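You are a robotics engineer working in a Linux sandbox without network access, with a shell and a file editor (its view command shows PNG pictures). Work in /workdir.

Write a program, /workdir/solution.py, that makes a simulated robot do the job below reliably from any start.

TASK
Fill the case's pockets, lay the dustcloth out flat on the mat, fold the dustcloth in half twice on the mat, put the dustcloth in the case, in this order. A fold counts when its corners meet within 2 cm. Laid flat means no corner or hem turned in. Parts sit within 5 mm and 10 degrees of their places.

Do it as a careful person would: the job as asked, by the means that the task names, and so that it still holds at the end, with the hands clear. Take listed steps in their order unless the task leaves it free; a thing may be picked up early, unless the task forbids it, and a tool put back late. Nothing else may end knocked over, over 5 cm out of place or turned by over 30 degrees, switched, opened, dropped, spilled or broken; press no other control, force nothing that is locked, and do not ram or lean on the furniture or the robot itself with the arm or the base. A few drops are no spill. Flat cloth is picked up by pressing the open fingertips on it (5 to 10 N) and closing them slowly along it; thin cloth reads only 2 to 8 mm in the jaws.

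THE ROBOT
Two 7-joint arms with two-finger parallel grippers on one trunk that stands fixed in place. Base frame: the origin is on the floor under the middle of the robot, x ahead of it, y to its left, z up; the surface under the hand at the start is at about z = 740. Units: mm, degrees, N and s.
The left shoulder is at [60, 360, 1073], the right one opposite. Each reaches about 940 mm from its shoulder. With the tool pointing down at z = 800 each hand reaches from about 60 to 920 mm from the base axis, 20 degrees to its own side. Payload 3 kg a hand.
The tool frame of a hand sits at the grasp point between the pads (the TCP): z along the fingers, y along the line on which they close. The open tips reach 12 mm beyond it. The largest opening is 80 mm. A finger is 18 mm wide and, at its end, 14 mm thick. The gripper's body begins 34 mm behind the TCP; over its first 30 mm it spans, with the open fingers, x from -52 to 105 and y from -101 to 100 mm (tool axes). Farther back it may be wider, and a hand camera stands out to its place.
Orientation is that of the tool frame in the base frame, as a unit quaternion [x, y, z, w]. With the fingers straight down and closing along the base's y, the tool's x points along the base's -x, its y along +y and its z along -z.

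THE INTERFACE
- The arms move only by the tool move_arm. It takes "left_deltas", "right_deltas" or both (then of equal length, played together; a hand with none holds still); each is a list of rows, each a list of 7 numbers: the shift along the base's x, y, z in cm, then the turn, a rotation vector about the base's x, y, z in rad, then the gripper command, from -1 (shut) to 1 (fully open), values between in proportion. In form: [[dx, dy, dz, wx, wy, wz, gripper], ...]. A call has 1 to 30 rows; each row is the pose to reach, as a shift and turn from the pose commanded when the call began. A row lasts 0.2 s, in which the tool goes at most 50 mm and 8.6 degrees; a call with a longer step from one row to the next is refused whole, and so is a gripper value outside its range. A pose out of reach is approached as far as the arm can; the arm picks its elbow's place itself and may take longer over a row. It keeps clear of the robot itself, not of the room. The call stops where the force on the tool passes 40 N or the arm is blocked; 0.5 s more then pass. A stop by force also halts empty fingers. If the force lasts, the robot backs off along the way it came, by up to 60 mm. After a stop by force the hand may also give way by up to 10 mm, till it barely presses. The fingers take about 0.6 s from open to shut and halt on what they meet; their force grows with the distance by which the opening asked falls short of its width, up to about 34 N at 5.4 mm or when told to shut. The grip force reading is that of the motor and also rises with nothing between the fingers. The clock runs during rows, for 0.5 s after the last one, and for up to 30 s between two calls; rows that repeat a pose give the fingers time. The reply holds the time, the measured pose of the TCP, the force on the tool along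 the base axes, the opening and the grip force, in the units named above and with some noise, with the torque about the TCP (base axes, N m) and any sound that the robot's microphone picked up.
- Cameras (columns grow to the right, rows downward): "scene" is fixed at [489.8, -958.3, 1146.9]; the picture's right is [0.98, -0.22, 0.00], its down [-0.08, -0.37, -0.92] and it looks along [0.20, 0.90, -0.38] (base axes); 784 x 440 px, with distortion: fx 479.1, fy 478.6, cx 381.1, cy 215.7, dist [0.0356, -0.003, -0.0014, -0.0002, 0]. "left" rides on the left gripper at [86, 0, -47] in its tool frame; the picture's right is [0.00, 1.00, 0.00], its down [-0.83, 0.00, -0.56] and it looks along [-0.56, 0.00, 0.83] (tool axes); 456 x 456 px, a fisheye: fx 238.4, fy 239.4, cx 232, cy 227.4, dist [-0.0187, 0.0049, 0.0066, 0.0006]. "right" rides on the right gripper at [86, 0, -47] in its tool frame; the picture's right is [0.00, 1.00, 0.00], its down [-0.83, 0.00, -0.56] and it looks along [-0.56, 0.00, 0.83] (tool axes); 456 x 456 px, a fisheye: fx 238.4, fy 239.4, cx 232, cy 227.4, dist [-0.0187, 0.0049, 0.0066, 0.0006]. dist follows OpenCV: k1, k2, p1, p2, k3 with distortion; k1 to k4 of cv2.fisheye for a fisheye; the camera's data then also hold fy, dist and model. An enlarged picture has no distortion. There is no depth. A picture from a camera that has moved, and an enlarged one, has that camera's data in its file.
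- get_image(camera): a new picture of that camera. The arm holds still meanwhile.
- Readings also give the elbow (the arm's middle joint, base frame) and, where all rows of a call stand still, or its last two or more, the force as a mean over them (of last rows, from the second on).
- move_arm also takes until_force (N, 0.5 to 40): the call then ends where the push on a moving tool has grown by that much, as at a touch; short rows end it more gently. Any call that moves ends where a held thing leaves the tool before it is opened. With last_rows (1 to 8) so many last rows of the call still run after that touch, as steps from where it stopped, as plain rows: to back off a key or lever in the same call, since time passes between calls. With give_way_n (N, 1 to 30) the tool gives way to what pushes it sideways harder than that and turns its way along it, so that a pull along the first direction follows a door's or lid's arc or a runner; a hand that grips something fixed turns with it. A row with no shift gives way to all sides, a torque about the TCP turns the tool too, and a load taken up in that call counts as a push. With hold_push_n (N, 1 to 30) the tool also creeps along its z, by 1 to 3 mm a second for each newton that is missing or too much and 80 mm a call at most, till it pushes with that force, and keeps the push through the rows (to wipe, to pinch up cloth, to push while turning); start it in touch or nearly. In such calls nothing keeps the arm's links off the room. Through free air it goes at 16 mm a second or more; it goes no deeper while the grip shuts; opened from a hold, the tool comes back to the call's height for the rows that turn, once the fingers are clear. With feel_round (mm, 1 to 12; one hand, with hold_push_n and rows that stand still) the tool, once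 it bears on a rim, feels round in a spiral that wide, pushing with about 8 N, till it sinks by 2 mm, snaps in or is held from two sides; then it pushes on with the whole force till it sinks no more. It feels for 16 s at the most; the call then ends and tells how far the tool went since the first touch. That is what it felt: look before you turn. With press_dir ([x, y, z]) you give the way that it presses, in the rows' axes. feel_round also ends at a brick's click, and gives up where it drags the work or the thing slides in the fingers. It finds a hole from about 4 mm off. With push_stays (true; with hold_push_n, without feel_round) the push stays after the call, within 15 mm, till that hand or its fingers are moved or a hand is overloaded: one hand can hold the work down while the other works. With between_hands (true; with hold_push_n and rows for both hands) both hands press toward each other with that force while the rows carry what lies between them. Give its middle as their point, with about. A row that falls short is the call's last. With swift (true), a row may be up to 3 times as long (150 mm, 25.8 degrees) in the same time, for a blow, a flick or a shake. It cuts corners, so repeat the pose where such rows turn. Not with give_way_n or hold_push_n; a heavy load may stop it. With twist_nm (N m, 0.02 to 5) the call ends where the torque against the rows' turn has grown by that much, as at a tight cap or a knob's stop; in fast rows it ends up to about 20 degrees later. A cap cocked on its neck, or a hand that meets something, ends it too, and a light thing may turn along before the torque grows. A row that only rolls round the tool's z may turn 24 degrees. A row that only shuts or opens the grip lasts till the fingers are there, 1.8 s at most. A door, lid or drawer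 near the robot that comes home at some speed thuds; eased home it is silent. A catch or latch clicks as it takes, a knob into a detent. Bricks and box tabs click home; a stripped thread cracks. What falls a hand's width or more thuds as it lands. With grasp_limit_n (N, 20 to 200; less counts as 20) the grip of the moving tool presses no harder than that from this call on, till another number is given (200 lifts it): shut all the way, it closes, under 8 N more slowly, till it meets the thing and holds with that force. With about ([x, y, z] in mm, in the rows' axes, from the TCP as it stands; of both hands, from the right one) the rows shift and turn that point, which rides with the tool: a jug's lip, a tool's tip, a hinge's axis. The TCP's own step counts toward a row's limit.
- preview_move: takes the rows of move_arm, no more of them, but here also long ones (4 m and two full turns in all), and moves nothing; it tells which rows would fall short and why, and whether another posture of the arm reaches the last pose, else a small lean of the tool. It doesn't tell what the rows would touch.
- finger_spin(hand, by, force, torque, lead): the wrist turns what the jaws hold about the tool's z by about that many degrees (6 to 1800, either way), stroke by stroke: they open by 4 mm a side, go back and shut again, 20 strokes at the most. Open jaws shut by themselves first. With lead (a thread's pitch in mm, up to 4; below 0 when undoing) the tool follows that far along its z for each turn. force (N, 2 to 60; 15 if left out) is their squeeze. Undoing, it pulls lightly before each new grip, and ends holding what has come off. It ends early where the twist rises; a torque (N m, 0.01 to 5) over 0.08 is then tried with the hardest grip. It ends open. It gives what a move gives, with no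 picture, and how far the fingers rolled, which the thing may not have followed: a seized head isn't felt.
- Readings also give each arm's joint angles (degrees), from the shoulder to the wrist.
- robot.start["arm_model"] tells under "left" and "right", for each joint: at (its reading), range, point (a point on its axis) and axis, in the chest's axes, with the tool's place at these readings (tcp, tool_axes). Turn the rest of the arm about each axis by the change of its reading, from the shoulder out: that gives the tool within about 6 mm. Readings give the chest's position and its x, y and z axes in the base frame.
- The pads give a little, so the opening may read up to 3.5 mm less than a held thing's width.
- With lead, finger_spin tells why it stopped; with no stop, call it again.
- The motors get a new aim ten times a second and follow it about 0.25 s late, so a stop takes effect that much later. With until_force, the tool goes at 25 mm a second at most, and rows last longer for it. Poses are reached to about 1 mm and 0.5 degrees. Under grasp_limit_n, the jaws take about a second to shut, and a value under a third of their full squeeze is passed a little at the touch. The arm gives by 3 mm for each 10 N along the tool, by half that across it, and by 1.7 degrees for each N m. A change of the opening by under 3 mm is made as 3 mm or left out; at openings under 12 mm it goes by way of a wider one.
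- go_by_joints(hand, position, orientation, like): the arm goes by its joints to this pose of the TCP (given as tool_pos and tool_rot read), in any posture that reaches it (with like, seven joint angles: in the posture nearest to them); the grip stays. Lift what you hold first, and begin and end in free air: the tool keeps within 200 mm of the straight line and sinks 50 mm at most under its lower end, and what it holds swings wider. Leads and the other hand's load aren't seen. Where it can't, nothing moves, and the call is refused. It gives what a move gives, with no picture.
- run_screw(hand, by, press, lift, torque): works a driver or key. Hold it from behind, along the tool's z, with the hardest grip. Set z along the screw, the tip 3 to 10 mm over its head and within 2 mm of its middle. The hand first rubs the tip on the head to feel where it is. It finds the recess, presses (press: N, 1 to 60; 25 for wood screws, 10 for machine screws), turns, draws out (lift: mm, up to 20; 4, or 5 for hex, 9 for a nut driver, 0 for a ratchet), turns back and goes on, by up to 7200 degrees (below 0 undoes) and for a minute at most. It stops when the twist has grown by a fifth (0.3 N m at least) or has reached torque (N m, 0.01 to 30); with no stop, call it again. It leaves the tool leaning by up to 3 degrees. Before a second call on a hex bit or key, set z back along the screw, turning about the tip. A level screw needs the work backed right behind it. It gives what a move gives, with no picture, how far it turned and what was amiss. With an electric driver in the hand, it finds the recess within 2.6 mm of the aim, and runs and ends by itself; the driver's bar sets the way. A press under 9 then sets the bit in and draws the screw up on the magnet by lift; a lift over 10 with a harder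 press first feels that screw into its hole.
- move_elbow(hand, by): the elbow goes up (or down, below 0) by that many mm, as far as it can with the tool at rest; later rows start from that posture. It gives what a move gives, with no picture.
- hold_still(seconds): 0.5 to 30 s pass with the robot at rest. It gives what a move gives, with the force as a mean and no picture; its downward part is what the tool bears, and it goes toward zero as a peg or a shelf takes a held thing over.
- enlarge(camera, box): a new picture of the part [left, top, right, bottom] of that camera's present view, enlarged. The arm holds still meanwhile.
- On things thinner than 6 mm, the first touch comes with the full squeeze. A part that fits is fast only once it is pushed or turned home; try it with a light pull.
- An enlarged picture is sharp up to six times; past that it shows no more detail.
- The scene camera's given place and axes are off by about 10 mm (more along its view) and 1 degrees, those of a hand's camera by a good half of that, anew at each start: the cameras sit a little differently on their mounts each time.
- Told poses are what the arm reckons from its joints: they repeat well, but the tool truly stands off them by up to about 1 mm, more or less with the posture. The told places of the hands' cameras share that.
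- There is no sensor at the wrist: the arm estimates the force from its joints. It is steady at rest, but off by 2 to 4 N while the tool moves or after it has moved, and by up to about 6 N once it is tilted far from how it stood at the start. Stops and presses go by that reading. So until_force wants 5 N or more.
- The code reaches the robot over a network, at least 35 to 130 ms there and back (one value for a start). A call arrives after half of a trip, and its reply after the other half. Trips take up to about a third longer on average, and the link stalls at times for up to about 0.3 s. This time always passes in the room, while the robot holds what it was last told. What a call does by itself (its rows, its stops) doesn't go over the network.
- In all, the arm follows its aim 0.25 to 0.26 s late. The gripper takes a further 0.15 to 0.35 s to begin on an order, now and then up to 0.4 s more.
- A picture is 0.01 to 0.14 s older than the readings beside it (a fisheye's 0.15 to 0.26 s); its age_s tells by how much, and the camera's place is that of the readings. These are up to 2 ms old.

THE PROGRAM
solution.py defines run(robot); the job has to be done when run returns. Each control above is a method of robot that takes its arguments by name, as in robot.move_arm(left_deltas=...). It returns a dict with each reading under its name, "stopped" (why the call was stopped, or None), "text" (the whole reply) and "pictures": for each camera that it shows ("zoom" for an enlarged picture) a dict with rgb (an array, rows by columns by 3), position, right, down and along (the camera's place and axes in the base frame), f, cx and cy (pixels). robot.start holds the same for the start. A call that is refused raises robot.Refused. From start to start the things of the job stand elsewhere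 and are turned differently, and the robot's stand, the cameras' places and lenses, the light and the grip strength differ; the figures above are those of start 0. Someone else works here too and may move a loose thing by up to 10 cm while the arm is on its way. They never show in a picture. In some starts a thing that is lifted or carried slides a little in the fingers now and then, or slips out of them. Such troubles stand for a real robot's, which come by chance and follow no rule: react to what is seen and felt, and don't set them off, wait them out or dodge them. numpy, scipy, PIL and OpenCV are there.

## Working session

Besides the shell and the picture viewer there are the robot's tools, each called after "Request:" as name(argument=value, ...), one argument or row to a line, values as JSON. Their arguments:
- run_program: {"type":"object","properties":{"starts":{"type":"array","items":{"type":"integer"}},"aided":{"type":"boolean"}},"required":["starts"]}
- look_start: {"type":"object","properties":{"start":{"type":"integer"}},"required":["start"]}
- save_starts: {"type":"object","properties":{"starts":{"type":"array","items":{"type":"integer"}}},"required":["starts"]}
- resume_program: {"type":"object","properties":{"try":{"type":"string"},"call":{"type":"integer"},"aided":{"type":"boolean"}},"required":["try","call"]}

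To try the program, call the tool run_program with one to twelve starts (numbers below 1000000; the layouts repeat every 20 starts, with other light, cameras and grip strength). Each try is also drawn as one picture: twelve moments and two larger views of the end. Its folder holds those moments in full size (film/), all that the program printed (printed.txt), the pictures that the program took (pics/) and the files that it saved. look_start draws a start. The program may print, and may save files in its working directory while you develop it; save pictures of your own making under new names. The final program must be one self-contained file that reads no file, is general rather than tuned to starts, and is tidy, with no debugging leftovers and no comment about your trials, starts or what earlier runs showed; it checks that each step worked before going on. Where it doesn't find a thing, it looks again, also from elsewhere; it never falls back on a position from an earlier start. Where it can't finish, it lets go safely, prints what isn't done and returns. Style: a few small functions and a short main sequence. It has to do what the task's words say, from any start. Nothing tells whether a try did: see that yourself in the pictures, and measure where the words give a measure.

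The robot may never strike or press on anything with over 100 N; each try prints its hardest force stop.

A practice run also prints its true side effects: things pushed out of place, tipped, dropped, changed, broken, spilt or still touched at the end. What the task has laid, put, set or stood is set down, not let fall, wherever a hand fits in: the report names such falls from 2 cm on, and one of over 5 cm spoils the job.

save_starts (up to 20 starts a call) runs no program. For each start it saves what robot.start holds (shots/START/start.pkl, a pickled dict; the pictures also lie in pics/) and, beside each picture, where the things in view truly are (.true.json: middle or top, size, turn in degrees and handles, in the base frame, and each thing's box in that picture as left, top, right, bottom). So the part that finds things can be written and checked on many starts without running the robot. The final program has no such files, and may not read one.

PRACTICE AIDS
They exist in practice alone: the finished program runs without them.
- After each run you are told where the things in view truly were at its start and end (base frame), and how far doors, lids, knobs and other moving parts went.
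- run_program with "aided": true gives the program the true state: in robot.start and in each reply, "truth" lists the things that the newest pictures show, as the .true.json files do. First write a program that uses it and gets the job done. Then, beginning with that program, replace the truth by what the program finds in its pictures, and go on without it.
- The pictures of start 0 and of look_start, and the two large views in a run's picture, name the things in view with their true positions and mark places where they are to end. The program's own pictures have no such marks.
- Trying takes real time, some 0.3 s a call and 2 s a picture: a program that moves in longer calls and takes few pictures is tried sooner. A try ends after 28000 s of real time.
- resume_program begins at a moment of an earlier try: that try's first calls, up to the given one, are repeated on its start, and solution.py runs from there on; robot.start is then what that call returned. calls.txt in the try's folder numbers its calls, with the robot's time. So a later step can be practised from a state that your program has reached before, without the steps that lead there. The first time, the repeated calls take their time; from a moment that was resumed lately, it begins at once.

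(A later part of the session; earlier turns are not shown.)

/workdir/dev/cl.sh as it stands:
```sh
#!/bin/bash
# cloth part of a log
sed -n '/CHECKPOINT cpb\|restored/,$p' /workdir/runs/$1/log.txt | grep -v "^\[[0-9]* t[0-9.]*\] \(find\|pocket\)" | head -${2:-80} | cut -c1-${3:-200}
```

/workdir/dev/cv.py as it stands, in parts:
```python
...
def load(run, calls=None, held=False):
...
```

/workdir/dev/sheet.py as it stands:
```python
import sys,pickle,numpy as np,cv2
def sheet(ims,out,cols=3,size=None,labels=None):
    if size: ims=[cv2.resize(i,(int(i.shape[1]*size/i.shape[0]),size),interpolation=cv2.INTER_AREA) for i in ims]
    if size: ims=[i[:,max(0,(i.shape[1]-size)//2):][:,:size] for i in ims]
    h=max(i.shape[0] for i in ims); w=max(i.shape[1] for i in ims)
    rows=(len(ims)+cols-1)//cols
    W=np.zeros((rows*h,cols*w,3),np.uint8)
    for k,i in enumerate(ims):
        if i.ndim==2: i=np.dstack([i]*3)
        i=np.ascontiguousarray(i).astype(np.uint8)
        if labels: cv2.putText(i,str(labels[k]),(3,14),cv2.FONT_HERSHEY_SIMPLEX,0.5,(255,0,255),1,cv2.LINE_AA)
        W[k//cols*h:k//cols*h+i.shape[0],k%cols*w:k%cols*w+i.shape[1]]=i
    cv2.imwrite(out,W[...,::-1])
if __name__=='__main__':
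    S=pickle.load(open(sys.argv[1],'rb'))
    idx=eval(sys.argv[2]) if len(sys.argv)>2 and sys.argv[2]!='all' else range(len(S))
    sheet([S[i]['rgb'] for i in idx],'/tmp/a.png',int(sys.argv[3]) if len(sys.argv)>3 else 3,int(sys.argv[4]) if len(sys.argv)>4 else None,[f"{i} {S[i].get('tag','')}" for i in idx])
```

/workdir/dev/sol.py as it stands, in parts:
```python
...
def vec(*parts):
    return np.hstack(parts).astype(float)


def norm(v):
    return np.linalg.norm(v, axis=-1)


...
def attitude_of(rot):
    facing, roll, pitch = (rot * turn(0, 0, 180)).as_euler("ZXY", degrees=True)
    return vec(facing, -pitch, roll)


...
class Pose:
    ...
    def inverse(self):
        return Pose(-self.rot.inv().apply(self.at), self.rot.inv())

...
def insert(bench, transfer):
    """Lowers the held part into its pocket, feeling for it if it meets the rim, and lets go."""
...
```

```bash
cd /workdir && grep -E "find bit" runs/123_start2/log.txt | cut -c1-200 | head -12; cat dev/cs.py; python3 - <<'E'
import pickle,sys
sys.path.insert(0,'dev')
from sol import *
np.set_printoptions(suppress=True,linewidth=200,precision=1)
S=pickle.load(open('runs/123_start13/shots.pkl','rb'))
for p in S:
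    if p['call'] in (57,60,81,102,188,326,382):
        r=p['read']; P=Pose(vec(r['right_tool_pos']),Rotation.from_quat(r['right_tool_rot']))
        for t in p['truth']:
            if norm(vec(t.get('centre',t.get('top')))-P.at)<60: print(p['call'],t['name'],P.inverse()(vec(t['centre'])),attitude_of(P.rot),{k:v for k,v in t.items() if k in('yaw','tilt')})
E
```

```text
[47 t62.6] find bit box 15 0.4 [802.6  18.8 742. ] 133.8 True
[71 t100.9] find bit box 11 0.4 [802.5  19.3 742. ] 133.2 True
[92 t137.7] find bit box 8 0.4 [802.4  19.  742. ] 133.6 True
[95 t143.4] find bit box 3 0.1 [802.4  17.5 742. ] 134.3 True
[106 t163.3] find bit box 7 0.5 [ 811.4 -243.5  742. ] -126.7 True
[127 t197.6] find bit box 6 0.6 [ 810.9 -243.6  742. ] -125.8 True
[140 t218.8] find bit box 6 0.6 [ 810.8 -243.8  742. ] -126.6 True
[162 t262.4] find bit box 4 0.6 [ 811.2 -243.8  742. ] -127.1 True
[175 t284.7] find bit box 5 0.6 [ 811.1 -244.   742. ] -126.2 True
[188 t306.2] find bit box 7 0.6 [ 810.8 -244.   742. ] -126.6 True
[201 t328.8] find bit box 7 0.5 [ 810.9 -243.6  742. ] -126.5 True
[214 t351.2] find bit box 4 0.6 [ 811.4 -244.1  742. ] -126.7 True
# zoom shots after a call: cs.py run from cols size [to] [all]
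import pickle,sys; sys.path.insert(0,'/workdir/dev')
from sheet import sheet
ims=[];lab=[]
for run in sys.argv[1].split(','):
    S=pickle.load(open(f'/workdir/runs/{run}/shots.pkl','rb'))
    import glob
    lo=int(sys.argv[2]) if sys.argv[2]!='b' else int(glob.glob(f'/workdir/runs/{run}/cpb_*')[0].split('_')[-1][:-4])
    hi=int(sys.argv[5]) if len(sys.argv)>5 else 9999
    A=[s for s in S if lo<=s['call']<=hi and (len(sys.argv)>6 or s.get('model')!='fisheye')]
    ims+=[s['rgb'] for s in A]; lab+=[f"{run[-7:]} {s['call']}" for s in A]
sheet(ims[:49],'/tmp/a.png',int(sys.argv[3]),int(sys.argv[4]),lab)
57 thread lock bottle [-1.5  0.8  4.5] [-14.2  20.    0.1] {'yaw': 68.0, 'tilt': 2}
60 thread lock bottle [-1.6  0.8  5. ] [-14.2  20.    0.1] {'yaw': 68.0, 'tilt': 2}
81 grease pot [-3.7 -0.  11.3] [-28.9  20.1   0.1] {'yaw': 24.0, 'tilt': 0}
102 tape roll [-1.9 -0.6 10.5] [-14.3  19.7  -0.1] {'yaw': -44.0, 'tilt': 0}
188 bit box [-0.7  0.9 10.3] [ 0.9 10.1  0.3] {'yaw': 91.0, 'tilt': 1}
326 bit box [-2.4  0.8 11.6] [-1.5 20.  -0.3] {'yaw': 89.0, 'tilt': 0}
382 wax stick [-5.3 -0.7 17.6] [-32.1  20.1   0.3] {'yaw': 172.0, 'tilt': 1}
```

```bash
cd /workdir && for s in 1 5; do echo === $s; dev/cl.sh 123_start$s 170 170 | grep -v -E "touch|\[elbow\]| shut | press " ; done | head -230
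```

```text
=== 1
[173 t273.2] CHECKPOINT cpb 173
[174 t274.5] elbow left -41.8 [-11.1 -29.   14.2 145.5   7.8  62.9  -2.2]
[178 t283.0] cloth [704.6 338.8 743. ] 28 ([[600, 328, 741], [695, 259, 741], [737, 260, 741], [759, 448, 741]], 0.27, [117, 153, 199, 42, 200, 189])
[178 t283.0] corners [ 40.2 153.9  18.8  79.7]
[178 t283.0] flat? 100.9 [630.1 467.2 743. ] -12.4 303.0
[179 t285.2] grasp ('left', array([ 762.,  283., -137.,    0.]))
[194 t325.4] cloth [685.7 102.  743. ] 41 ([[691, -89, 743], [675, 86, 747], [685, 342, 764], [644, 33, 746]], 0.4, [176, 432, 131, 257, 61, 312])
[194 t325.4] tail [691.5 -88.  -84.1 408.5   1. ] [ 605.   -16.9 -160.   343.2    0.5]
[194 t325.4] grasp ('right', array([688., -57., -84.,   0.]))
[202 t359.3] stretch 377.3 429.9 10.1 2.1
[211 t375.5] cloth [652.1 -11.  743. ] 52 ([[565, -248, 752], [786, 2, 743], [588, 216, 748], [767, -53, 743]], 0.52, [334, 465, 281, 292, 58, 323])
[211 t375.5] corners [ 4.1  1.1  7.1 -4.4]
[211 t375.5] flat? 146.2 [583.6 -30.4 743. ] -47.1 55.7
[211 t375.5] hem [583.5 212.2] [764.  -58.9] 0.7 325.7 1 True
[211 t375.5] hem [786.    0.6] [ 567.9 -249.2] 1.0 331.6 1 True
[211 t375.5] grasp ('left', array([755.,  13.,  49.,   0.])) ('right', array([ 579., -220., -112.,    0.]))
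   [stop] 215 stopped in row 9 (left hand): the held thing left the tool; the comman [0.2, 0.6, 0.5] [0.3, 0.3, 0.0]
[223 t416.0] stretch 292.5 307.5 2.1 2.1
[229 t429.9] cloth [737.6 -14.9 743. ] 88 ([[867, -210, 757], [866, 127, 743], [593, 157, 743], [631, -191, 753]], 0.86, [337, 458, 237, 275, 396, 350])
[229 t429.9] corners [ 3.2  0.9  2.4 -3.7]
[229 t429.9] flat? 41.6 [732.6 -24.6 743. ] -2.5 -4.0
[229 t429.9] hem [594.5 155.5] [ 631.3 -196.3] 1.0 353.8 2 True
[229 t429.9] hem [873.8 137.2] [ 874. -217.] 0.9 354.2 0 True
[229 t429.9] grasp ('left', array([626., 145.,  91.,   0.])) ('right', array([ 660., -180.,  -80.,    0.]))
[237 t456.5] stretch 326.9 336.9 2.1 2.4
[243 t471.0] cloth [633.8 -37.3 743. ] 72 ([[737, -216, 748], [738, 131, 743], [522, 142, 659], [515, -199, 658]], 0.74, [347, 427, 240, 232, 407, 341])
[243 t471.0] stroke [734. 118. 869. 134.   0.  22.] [ 733. -210.  868. -196.  -40.   22.]
[251 t488.9] cloth [716.9 -23.2 743. ] 101 ([[868, -202, 748], [868, 147, 743], [573, 156, 743], [574, -195, 749]], 0.99, [349, 464, 294, 295, 451, 351])
[251 t488.9] corners [ 6.8  5.   1.3 -0.9]
[251 t488.9] flat? 8.2 [717.3 -23.9 743. ] -0.3 -2.3
[252 t490.8] CHECKPOINT cpflat 252
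[252 t490.8] stroke [596. 132. 545.  91.   0.  10.] [ 595. -178.  545. -219.   -0.   10.]
[260 t505.9] cloth [673.5 -57.3 743. ] 103 ([[821, -235, 748], [820, 120, 743], [525, 118, 741], [525, -232, 746]], 0.98, [355, 461, 296, 295, 459, 350])
[260 t505.9] at edge? 5.3 [673.3 -57.9 743. ] 0.3 [671. -60.   0.]
[269 t532.1] span 275.2 2.1 1.8
[275 t548.2] CHECKPOINT cpstrip 275
[276 t549.6] elbow right -17.9 [  -1.4   46.8   11.7   85.1   13.7   38.4 -182.3]
[280 t554.5] cloth [662.1 -15.6 743. ] 50 ([[805, 73, 743], [801, 74, 743], [510, 69, 732], [517, 66, 725]], 0.5, [4, 295, 289, 291, 285, 10])
[280 t554.5] strip 804.0 [  72. -107.] [  74. -104.]
[280 t554.5] stagger [2. 1.]
[285 t571.3] hooked 2.1 2.1
[290 t584.9] CHECKPOINT cppacket 290
[291 t586.6] elbow right -6.9 [ 15.1  49.5   4.2  73.4   2.4  61.2 -73.7]
[298 t599.0] cloth [732.9 -14.6 743. ] 27 ([[803, 72, 743], [801, 70, 744], [811, 71, 745], [799, 71, 753]], 0.27, [3, 8, 11, 10, 9, 14])
[298 t599.0] stagger [13.  2.]
[298 t599.0] packet 5.1 [733.3 -15.6 743. ] -0.1 [10.   8.7] 13.2
[307 t637.1] elbow right -21.1 [ -21.3   31.     8.5  110.4   -7.1   39.  -188.7]
[311 t640.3] cloth [ 674.9 -425.1  743. ] 27 ([[587, -359, 745], [589, -359, 746], [591, -343, 745], [589, -362, 754]], 0.27, [2, 16, 10, 16, 9, 21])
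[311 t640.3] stagger [20.  0.]
[311 t640.3] packet 9.3 [ 676.7 -426.7  743. ] 89.6 [16.2  5.2] 20.0
[311 t640.3] mishap the corners of the folded cloth do not meet
[319 t653.1] cloth [ 674.9 -425.   743. ] 27 ([[587, -359, 745], [589, -359, 746], [591, -343, 745], [589, -362, 754]], 0.27, [2, 16, 10, 16, 9, 21])
[319 t653.1] corners [1.3 5.  3.  1.3]
[319 t653.1] flat? 146.3 [ 732.4 -527.7  743. ] -3.4 246.5
[320 t655.3] grasp ('right', array([ 612., -368.,  171.,    0.]))
[334 t690.6] cloth [701.1 -90.1 743. ] 29 ([[654, -64, 743], [638, -60, 742], [654, -253, 759], [659, -248, 775]], 0.28, [17, 190, 187, 194, 192, 17])
[334 t690.6] tail [747.3  35.   75.5 276.1   0.9] [645.7  -9.3 139.3 222.    0.3]
[336 t696.7] grasp ('left', array([740.,   5.,  76.,   0.]))
[337 t697.8] elbow left 58.0 [   3.3   22.1   34.8  101.   -32.2   47.9 -126.5]
[350 t733.6] cloth [660.8 176.9 743. ] 39 ([[659, 260, 742], [652, 252, 742], [615, 36, 747], [613, 30, 746]], 0.37, [11, 228, 235, 219, 225, 6])
[350 t733.6] tail [ 614.    30.  -114.4  295.     1. ] [776.5  96.5 -21.5 247.4   0.2]
[352 t740.7] grasp ('left', array([ 627.,   58., -114.,    0.]))
[366 t777.0] cloth [669.6 100.8 743. ] 42 ([[662, -67, 792], [655, 79, 755], [670, 340, 785], [649, 39, 742]], 0.41, [151, 407, 118, 263, 42, 305])
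[366 t777.0] tail [ 644.7  -80.  -105.5  400.6    0.7] [688.9 -73.  -64.6 393.2   0.6]
[366 t777.0] grasp ('right', array([ 653.,  -50., -106.,    0.]))
[374 t802.7] stretch 371.3 408.7 2.1 1.8
[383 t819.3] cloth [658.9 -34.6 743. ] 56 ([[621, -270, 755], [808, -1, 743], [596, 195, 754], [761, -87, 743]], 0.55, [328, 466, 231, 289, 98, 327])
[383 t819.3] corners [ 0.3 21.1 -2.   2. ]
[383 t819.3] flat? 145.8 [590.   -5.7 743. ] 49.7 38.9
[383 t819.3] hem [590.5 198.4] [761. -89.] 0.5 334.1 1 True
[383 t819.3] hem [808.   -1.5] [ 586.  -256.1] 0.9 337.8 1 True
[383 t819.3] hem [808.   -1.5] [ 620.2 -277.9] 1.0 334.2 1 True
[383 t819.3] grasp ('left', array([777.,  10.,  29.,  12.])) ('right', array([ 612., -248.,  -74.,    0.]))
[391 t846.2] stretch 312.5 319.4 2.1 2.4
[397 t859.8] cloth [721.9 -24.1 743. ] 90 ([[857, -209, 756], [850, 133, 743], [594, 161, 743], [591, -194, 743]], 0.87, [342, 454, 267, 258, 417, 355])
[397 t859.8] corners [-3.9  1.3 -0.1  0.1]
[397 t859.8] flat? 25.8 [729.  -22.2 743. ] -1.9 -0.6
[397 t859.8] hem [596.  159.4] [ 592.  -192.6] 1.0 352.1 2 True
[397 t859.8] hem [858.8 142.6] [ 866.9 -208.6] 1.0 351.4 1 True
[397 t859.8] grasp ('left', array([625., 145.,  83.,   0.])) ('right', array([ 622., -180.,  -87.,    0.]))
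   [stop] 401 stopped in row 7 (right hand): the held thing left the tool; the comma [-0.5, 0.5, 1.5] [0.0, -0.2, 0.8]
   [stop] 402 stopped in row 10 (right hand): the held thing left the tool; the comm [-1.3, 0.5, 2.0] [0.6, -1.8, 1.2]
[407 t885.4] stretch 323.9 329.3 2.1 2.1
[413 t900.3] cloth [631.3 -33.5 743. ] 69 ([[739, -205, 748], [722, 146, 743], [514, 135, 642], [526, -201, 654]], 0.72, [351, 421, 233, 231, 408, 336])
[413 t900.3] stroke [717. 133. 869. 134.   0.  22.] [ 734. -198.  868. -196.  -40.   22.]
[421 t918.5] cloth [717.9 -26.1 743. ] 101 ([[871, -202, 746], [867, 147, 743], [569, 152, 743], [574, -201, 744]], 0.99, [349, 465, 297, 298, 455, 353])
[421 t918.5] corners [ 1.3 -0.5 -1.5 -2. ]
[421 t918.5] flat? 7.1 [718.4 -27.3 743. ] 0.3 -5.0
[422 t920.4] CHECKPOINT cpflat 422
[422 t920.4] stroke [596. 127. 545.  92.   0.  10.] [ 598. -183.  545. -218.    0.   10.]
[430 t935.2] cloth [673.4 -57.6 743. ] 102 ([[821, -236, 747], [821, 120, 743], [523, 120, 741], [523, -234, 742]], 0.98, [356, 464, 298, 298, 463, 354])
[430 t935.2] at edge? 5.6 [673.4 -58.  743. ] 0.3 [671. -60.   0.]
[439 t962.4] span 278.4 2.1 2.1
[445 t978.5] CHECKPOINT cpstrip 445
[446 t980.0] elbow right -9.9 [   1.    47.2    8.7   83.8   16.8   39.4 -184.2]
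[450 t984.8] cloth [661.4 -16.1 743. ] 50 ([[806, 72, 743], [804, 70, 744], [509, 72, 733], [513, 69, 728]], 0.5, [3, 297, 293, 295, 291, 7])
[450 t984.8] strip 805.0 [  72. -104.] [  71. -106.]
[450 t984.8] stagger [1. 0.]
[455 t1001.0] hooked 2.1 2.1
[460 t1014.8] CHECKPOINT cppacket 460
[461 t1016.3] elbow right -17.1 [ 12.2  50.1   8.5  73.   -1.7  61.  -71.6]
[468 t1028.8] cloth [732.7 -14.5 743. ] 27 ([[804, 72, 743], [804, 70, 743], [815, 69, 748], [803, 69, 753]], 0.27, [2, 12, 10, 12, 10, 13])
[468 t1028.8] stagger [14.  2.]
[468 t1028.8] packet 6.8 [733.6 -15.5 743. ] -1.8 [13.1  7.3] 14.1
[477 t1061.2] elbow right -48.4 [ -31.3   32.7   19.   109.5  -15.8   40.3 -182.9]
[481 t1064.5] cloth [ 676.9 -425.3  743. ] 27 ([[590, -361, 745], [592, -349, 745], [595, -340, 749], [601, -362, 752]], 0.27, [12, 22, 13, 10, 17, 23])
[481 t1064.5] stagger [25. 25.]
[481 t1064.5] packet 13.7 [ 678.5 -423.9  743. ] 87.1 [19.3  5.9] 35.4
[481 t1064.5] mishap the corners of the folded cloth do not meet
[489 t1077.1] cloth [ 677. -425.  743.] 27 ([[590, -361, 745], [592, -349, 745], [595, -340, 749], [601, -362, 752]], 0.27, [12, 22, 13, 10, 17, 23])
[489 t1077.1] corners [ 5.3  0.4 23.4  1.8]
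[489 t1077.1] flat? 146.2 [ 730.3 -529.   743. ] -4.6 247.5
[490 t1079.3] grasp ('right', array([ 615., -365.,  169.,    0.]))
[504 t1120.7] cloth [687.5 -86.8 743. ] 30 ([[658, -59, 743], [651, -57, 747], [669, -251, 774], [670, -241, 785]], 0.3, [8, 195, 187, 197, 189, 15])
[504 t1120.7] tail [746.1  51.9  72.5 292.    0.5] [600.  -62.7 174.5 181.4   0. ]
[506 t1127.0] grasp ('left', array([737.,  22.,  73.,   0.]))
[507 t1128.2] elbow left 61.1 [   1.9   22.6   36.6  100.9  -33.6   48.2 -125.7]
[520 t1163.4] cloth [677.2 184.3 743. ] 30 ([[601, 216, 741], [616, 214, 744], [720, 56, 743], [717, 35, 745]], 0.29, [15, 199, 215, 189, 206, 21])
[520 t1163.4] tail [718.5  35.5 -74.7 288.6   1. ] [ 612.    97.  -163.9  230.5    1. ]
[522 t1170.1] grasp ('left', array([710.,  65., -95.,   0.]))
[536 t1208.8] cloth [696.8 106.8 743. ] 39 ([[647, 110, 743], [737, -75, 742], [638, 25, 747], [668, 328, 741]], 0.36, [206, 86, 219, 141, 409, 305])
[536 t1208.8] tail [737.6 -75.4 -99.8 400.7   0.9] [783.  -37.8 -19.5 374.8   0.4]
[536 t1208.8] grasp ('right', array([ 743.,  -45., -100.,    0.]))
[544 t1238.6] stretch 371.8 429.0 1.4 2.1
[550 t1253.3] elbow right -47.6 [  21.8   31.3   24.7   84.5  -31.8   55.1 -122.6]
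[554 t1256.1] cloth [648.9 -25.4 743. ] 50 ([[760, -1, 743], [563, -225, 742], [787, -70, 743], [593, 203, 742]], 0.48, [298, 74, 264, 272, 429, 335])
[554 t1256.1] corners [ 1.4 10.1 17.6  3.3]
[554 t1256.1] flat? 146.0 [566.4 -46.6 743. ] -56.6 42.6
[554 t1256.1] hem [597.7 202.6] [787.  -70.4] 1.0 332.2 1 True
[554 t1256.1] hem [755.8   4.8] [ 561.  -225.1] 0.5 301.3 1 True
=== 5
[182 t300.7] CHECKPOINT cpb 182
[183 t301.7] elbow left -54.8 [-15.6 -29.8  18.2 145.4  10.2  63.4  -4.4]
[187 t309.4] cloth [676.6 290.5 743. ] 23 ([[592, 311, 741], [665, 205, 741], [695, 200, 741], [727, 407, 763]], 0.22, [129, 151, 167, 30, 212, 211])
[187 t309.4] corners [ 6.3  0.  34.2  6.2]
[187 t309.4] flat? 117.7 [823. 293. 743.] -51.1 256.0
[188 t311.6] grasp ('left', array([626., 325., 130.,   0.]))
[201 t347.4] cloth [659.2 150.4 743. ] 31 ([[661, 324, 741], [627, 61, 743], [679, -30, 743], [682, 132, 742]], 0.3, [265, 354, 193, 105, 90, 162])
[201 t347.4] tail [ 679.6  -30.  -103.5  350.1    0.2] [733.   36.   -3.7 290.7   0.8]
[203 t355.0] grasp ('left', array([ 687.,    0., -104.,    0.]))
[217 t391.9] cloth [663.1  98.3 743. ] 38 ([[704, -106, 743], [667, 89, 743], [656, 341, 783], [744, 49, 760]], 0.37, [198, 451, 161, 255, 88, 306])
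[217 t391.9] tail [ 711.8 -102.2  -70.8  424.1    0.8] [748.   55.1 -44.9 276.1   0.9]
[217 t391.9] grasp ('right', array([702., -73., -71.,   0.]))
[225 t415.8] stretch 394.6 441.9 2.3 2.7
[234 t432.5] cloth [642.6 -39.7 743. ] 45 ([[577, -278, 741], [760, 14, 752], [597, 179, 741], [746, -72, 744]], 0.45, [345, 457, 266, 232, 87, 292])
[234 t432.5] corners [-0.4 14.9  0.9 -1. ]
[234 t432.5] flat? 146.4 [562.9 -12.7 743. ] 50.6 15.3
[234 t432.5] hem [762.8  14.6] [ 576.1 -275.3] 0.8 344.8 1 True
[234 t432.5] grasp ('left', array([730.,  20.,  61.,   0.])) ('right', array([ 586., -246., -109.,    0.]))
[245 t462.5] stretch 303.0 313.5 2.1 2.6
[251 t476.2] cloth [770.7  28.7 743. ] 50 ([[855, -214, 743], [872, 125, 743], [598, 154, 749], [848, 39, 743]], 0.5, [339, 449, 253, 276, 89, 275])
[251 t476.2] corners [ 0.6 -2.2  6.1  0.4]
[251 t476.2] flat? 145.8 [723.8 -31.2 743. ] -4.0 -4.7
[251 t476.2] hem [866.1 138.3] [ 858.1 -209.5] 0.7 347.9 0 True
[251 t476.2] grasp ('left', array([844., 116.,  26.,  24.])) ('right', array([ 855., -179.,  -44.,   24.]))
[262 t513.8] stretch 298.5 323.3 2.0 2.0
[268 t527.7] cloth [764.   28.8 743. ] 50 ([[861, -197, 743], [867, 142, 743], [597, 161, 748], [839, 39, 743]], 0.5, [339, 445, 237, 271, 107, 271])
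[268 t527.7] corners [  0.3   0.4 105.7   3.4]
[268 t527.7] flat? 146.1 [715.7 -25.4 743. ] -3.4 1.6
[268 t527.7] hem [867.  140.6] [ 863.1 -195.2] 0.7 335.8 0 True
[269 t531.9] grasp ('left', array([617., 137., 130.,   0.]))
[282 t564.2] cloth [666.6  97.  743. ] 41 ([[589, -104, 747], [661, 106, 743], [682, 346, 778], [770, 37, 743]], 0.41, [222, 461, 229, 243, 129, 323])
[282 t564.2] tail [ 587.8 -101.8 -102.1  428.6    0.8] [770.2  35.2 -30.  300.9   0.8]
[282 t564.2] grasp ('right', array([ 594.,  -72., -102.,    0.]))
[290 t591.5] stretch 397.9 449.6 1.7 2.7
[296 t605.3] cloth [646.4  -3.5 743. ] 41 ([[587, -245, 753], [756, 4, 743], [609, 221, 755], [724, -67, 751]], 0.42, [301, 467, 225, 262, 78, 310])
[296 t605.3] corners [-4.5 81.  -1.  20.6]
[296 t605.3] flat? 139.5 [552.   19.8 743. ] 46.6 57.0
[296 t605.3] hem [603.4 217. ] [713.6 -84.9] 0.7 321.4 0 True
[296 t605.3] hem [766.6  -4. ] [ 584.8 -251.1] 0.8 306.8 1 True
[296 t605.3] grasp ('left', array([735.,   5.,  55.,   0.])) ('right', array([ 586., -220.,  -93.,    0.]))
[307 t641.6] stretch 268.9 309.0 2.0 2.7
[313 t655.5] cloth [736.5 -11.7 743. ] 87 ([[900, -184, 750], [848, 140, 743], [594, 160, 748], [635, -187, 751]], 0.85, [328, 460, 265, 255, 390, 349])
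[313 t655.5] corners [ 0.3 -2.1 14.9 -1.4]
[313 t655.5] flat? 29.0 [744.6 -13.7 743. ] 1.7 0.5
[313 t655.5] hem [595.6 160.1] [ 634.8 -188.3] 1.0 350.6 2 True
[313 t655.5] hem [860.9 156.5] [ 901.3 -186.2] 1.0 345.1 1 True
[313 t655.5] grasp ('left', array([627., 150.,  91.,   0.])) ('right', array([ 663., -172.,  -80.,    0.]))
   [stop] 318 stopped in row 4 (right hand): the held thing left the tool; the comma [0.9, 0.7, -1.0] [0.1, -0.5, -0.9]
[322 t687.9] stretch 324.2 469.3 2.0 0.7
[331 t707.0] cloth [670.8 151.8 743. ] 40 ([[844, -18, 750], [707, 257, 740], [509, 202, 665], [748, 183, 750]], 0.41, [307, 410, 223, 219, 85, 254])
[331 t707.0] stroke [716. 250. 869. 134.   0.  22.] [ 839.   15.  866. -169.    0.   35.]
   [stop] 335 stopped in row 11 (left hand): the force on the tool passed its limit  [-6.5, -1.8, 7.0] [-2.9, -3.1, 5.5] [833.6, 172.8, 756.7] [373.0, 298.1, 1142.1] [10.
[335 t721.8] mishap stopped in row 11 (left hand): the force on the tool passed its limit at 45 N (the readings are from after the stop); the commanded pose is now the me
[343 t738.1] cloth [707.6 170.3 743. ] 44 ([[842, -25, 752], [829, 191, 741], [587, 317, 744], [771, 177, 741]], 0.44, [217, 427, 214, 273, 60, 231])
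[343 t738.1] corners [22.1 -0.9 10.5  3.9]
[343 t738.1] flat? 146.2 [650.7  95.6 743. ] -24.0 156.7
[344 t740.2] grasp ('left', array([599., 288., 112.,   0.]))
[357 t775.3] cloth [667.8 108.5 743. ] 35 ([[594, -95, 754], [677, 92, 747], [683, 347, 788], [698, 37, 743]], 0.35, [205, 452, 168, 258, 59, 314])
[357 t775.3] tail [ 596.   -95.  -103.4  421.9    0.5] [740.7   9.7 -33.9 318.5   0.9]
[357 t775.3] grasp ('right', array([ 603.,  -65., -103.,    0.]))
[365 t801.2] stretch 391.8 441.5 2.1 2.6
[374 t818.2] cloth [641.3 -25.6 743. ] 46 ([[577, -248, 744], [752, -11, 743], [582, 214, 747], [724, -72, 763]], 0.46, [295, 462, 230, 282, 70, 320])
[374 t818.2] corners [-2.9 72.9 -4.5  8.2]
[374 t818.2] flat? 146.2 [568.2  -4.3 743. ] 43.0 48.6
[374 t818.2] hem [584.3 208.6] [738.9 -95.5] 0.7 341.1 1 True
[375 t822.2] grasp ('left', array([722.,  -6.,  -2.,   0.]))
[392 t864.8] cloth [679.  130.7 743. ] 38 ([[661, 74, 743], [663, 344, 785], [701, 121, 749], [633, -48, 743]], 0.34, [273, 62, 125, 229, 395, 182])
[392 t864.8] tail [ 613.6  -33.6 -144.8  357.4    0.4] [755.   34.7 -24.4 297.3   0.7]
[394 t871.7] grasp ('left', array([ 639.,  -16., -145.,    0.]))
[408 t912.0] cloth [676.5 136.5 743. ] 44 ([[653, 107, 750], [751, -39, 743], [685, 59, 744], [666, 348, 767]], 0.41, [176, 58, 242, 118, 397, 291])
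[408 t912.0] tail [753.6 -37.4 -77.7 367.2   0.9] [790.   19.7  -0.3 323.5   0.6]
[410 t919.0] grasp ('left', array([747.,  -7., 102.,   0.]))
   [stop] 414 stopped in row 14 (left hand): the held thing left the tool; the comma [0.6, -1.0, 1.4] [-0.1, -0.4, -0.4]
   [stop] 419 stopped in row 12 (left hand): the held thing left the tool; the comma [1.5, -0.6, -0.8] [0.5, 0.3, -0.4]
[429 t962.1] cloth [651.1 146.8 743. ] 37 ([[652, 47, 743], [668, 296, 788], [691, 164, 752], [612, -12, 743]], 0.35, [254, 124, 71, 139, 316, 193])
[429 t962.1] tail [611.4 -11.  -76.4 336.    0.7] [ 576.5   -0.5 -139.   333.8    0.7]
[434 t971.6] cloth [651.7 149.1 743. ] 37 ([[652, 48, 743], [650, 328, 782], [693, 165, 749], [612, -12, 743]], 0.36, [283, 124, 72, 172, 344, 195])
[434 t971.6] corners [ 3.1 25.7  8.5  9.6]
[434 t971.6] flat? 127.5 [535.5 160.6 743. ] -83.4 204.8
[434 t971.6] hem [646.6 364.8] [722.6  43.4] 0.9 330.3 1 True
[434 t971.6] hem [687.8 332. ] [575.    0.4] 0.4 350.3 1 True
[434 t971.6] grasp ('left', array([656., 335., 107.,   0.])) ('right', array([691.,  51., -83.,   0.]))
[445 t1009.5] stretch 286.6 321.5 2.5 2.0
[454 t1028.6] cloth [778.6 -52.4 743. ] 64 ([[789, -161, 752], [902, 116, 743], [675, 5, 747], [696, -222, 749]], 0.61, [299, 201, 111, 253, 396, 228])
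[454 t1028.6] corners [2.6 7.3 9.4 3. ]
[454 t1028.6] flat? 135.4 [839.3 -48.9 743. ] -77.5 -17.0
[454 t1028.6] hem [908.  130.9] [ 878. -191.] 0.6 323.4 0 False
[454 t1028.6] hem [650.   51.9] [ 878. -191.] 0.3 333.2 1 True
[455 t1030.7] grasp ('right', array([ 716., -199., -128.,    0.]))
[472 t1090.1] cloth [639.1 -58.  743. ] 44 ([[676, -80, 746], [594, 127, 743], [705, -1, 746], [670, -257, 799]], 0.41, [223, 84, 185, 169, 395, 264])
[472 t1090.1] tail [587.9 133.9  92.5 372.9   0.5] [ 748.  -112.1  -14.4  141.4    0.6]
[474 t1095.8] grasp ('left', array([589., 103.,  93.,   0.]))
[487 t1132.1] cloth [648.9 107.4 743. ] 54 ([[673, 40, 744], [674, 343, 771], [696, 129, 753], [598, -77, 751]], 0.49, [304, 92, 139, 216, 427, 228])
[487 t1132.1] tail [ 599.   -78.  -106.5  404.2    0.9] [758.   16.  -25.4 316.3   0.8]
[487 t1132.1] grasp ('right', array([ 608.,  -48., -107.,    0.]))
[495 t1162.4] stretch 374.2 437.0 2.7 2.0
[504 t1179.2] cloth [649.3 -51.2 743. ] 50 ([[779, -71, 743], [571, 139, 747], [766, 10, 748], [586, -266, 764]], 0.49, [296, 82, 275, 234, 406, 330])
[504 t1179.2] corners [-3.3  9.3 12.8  8.7]
```

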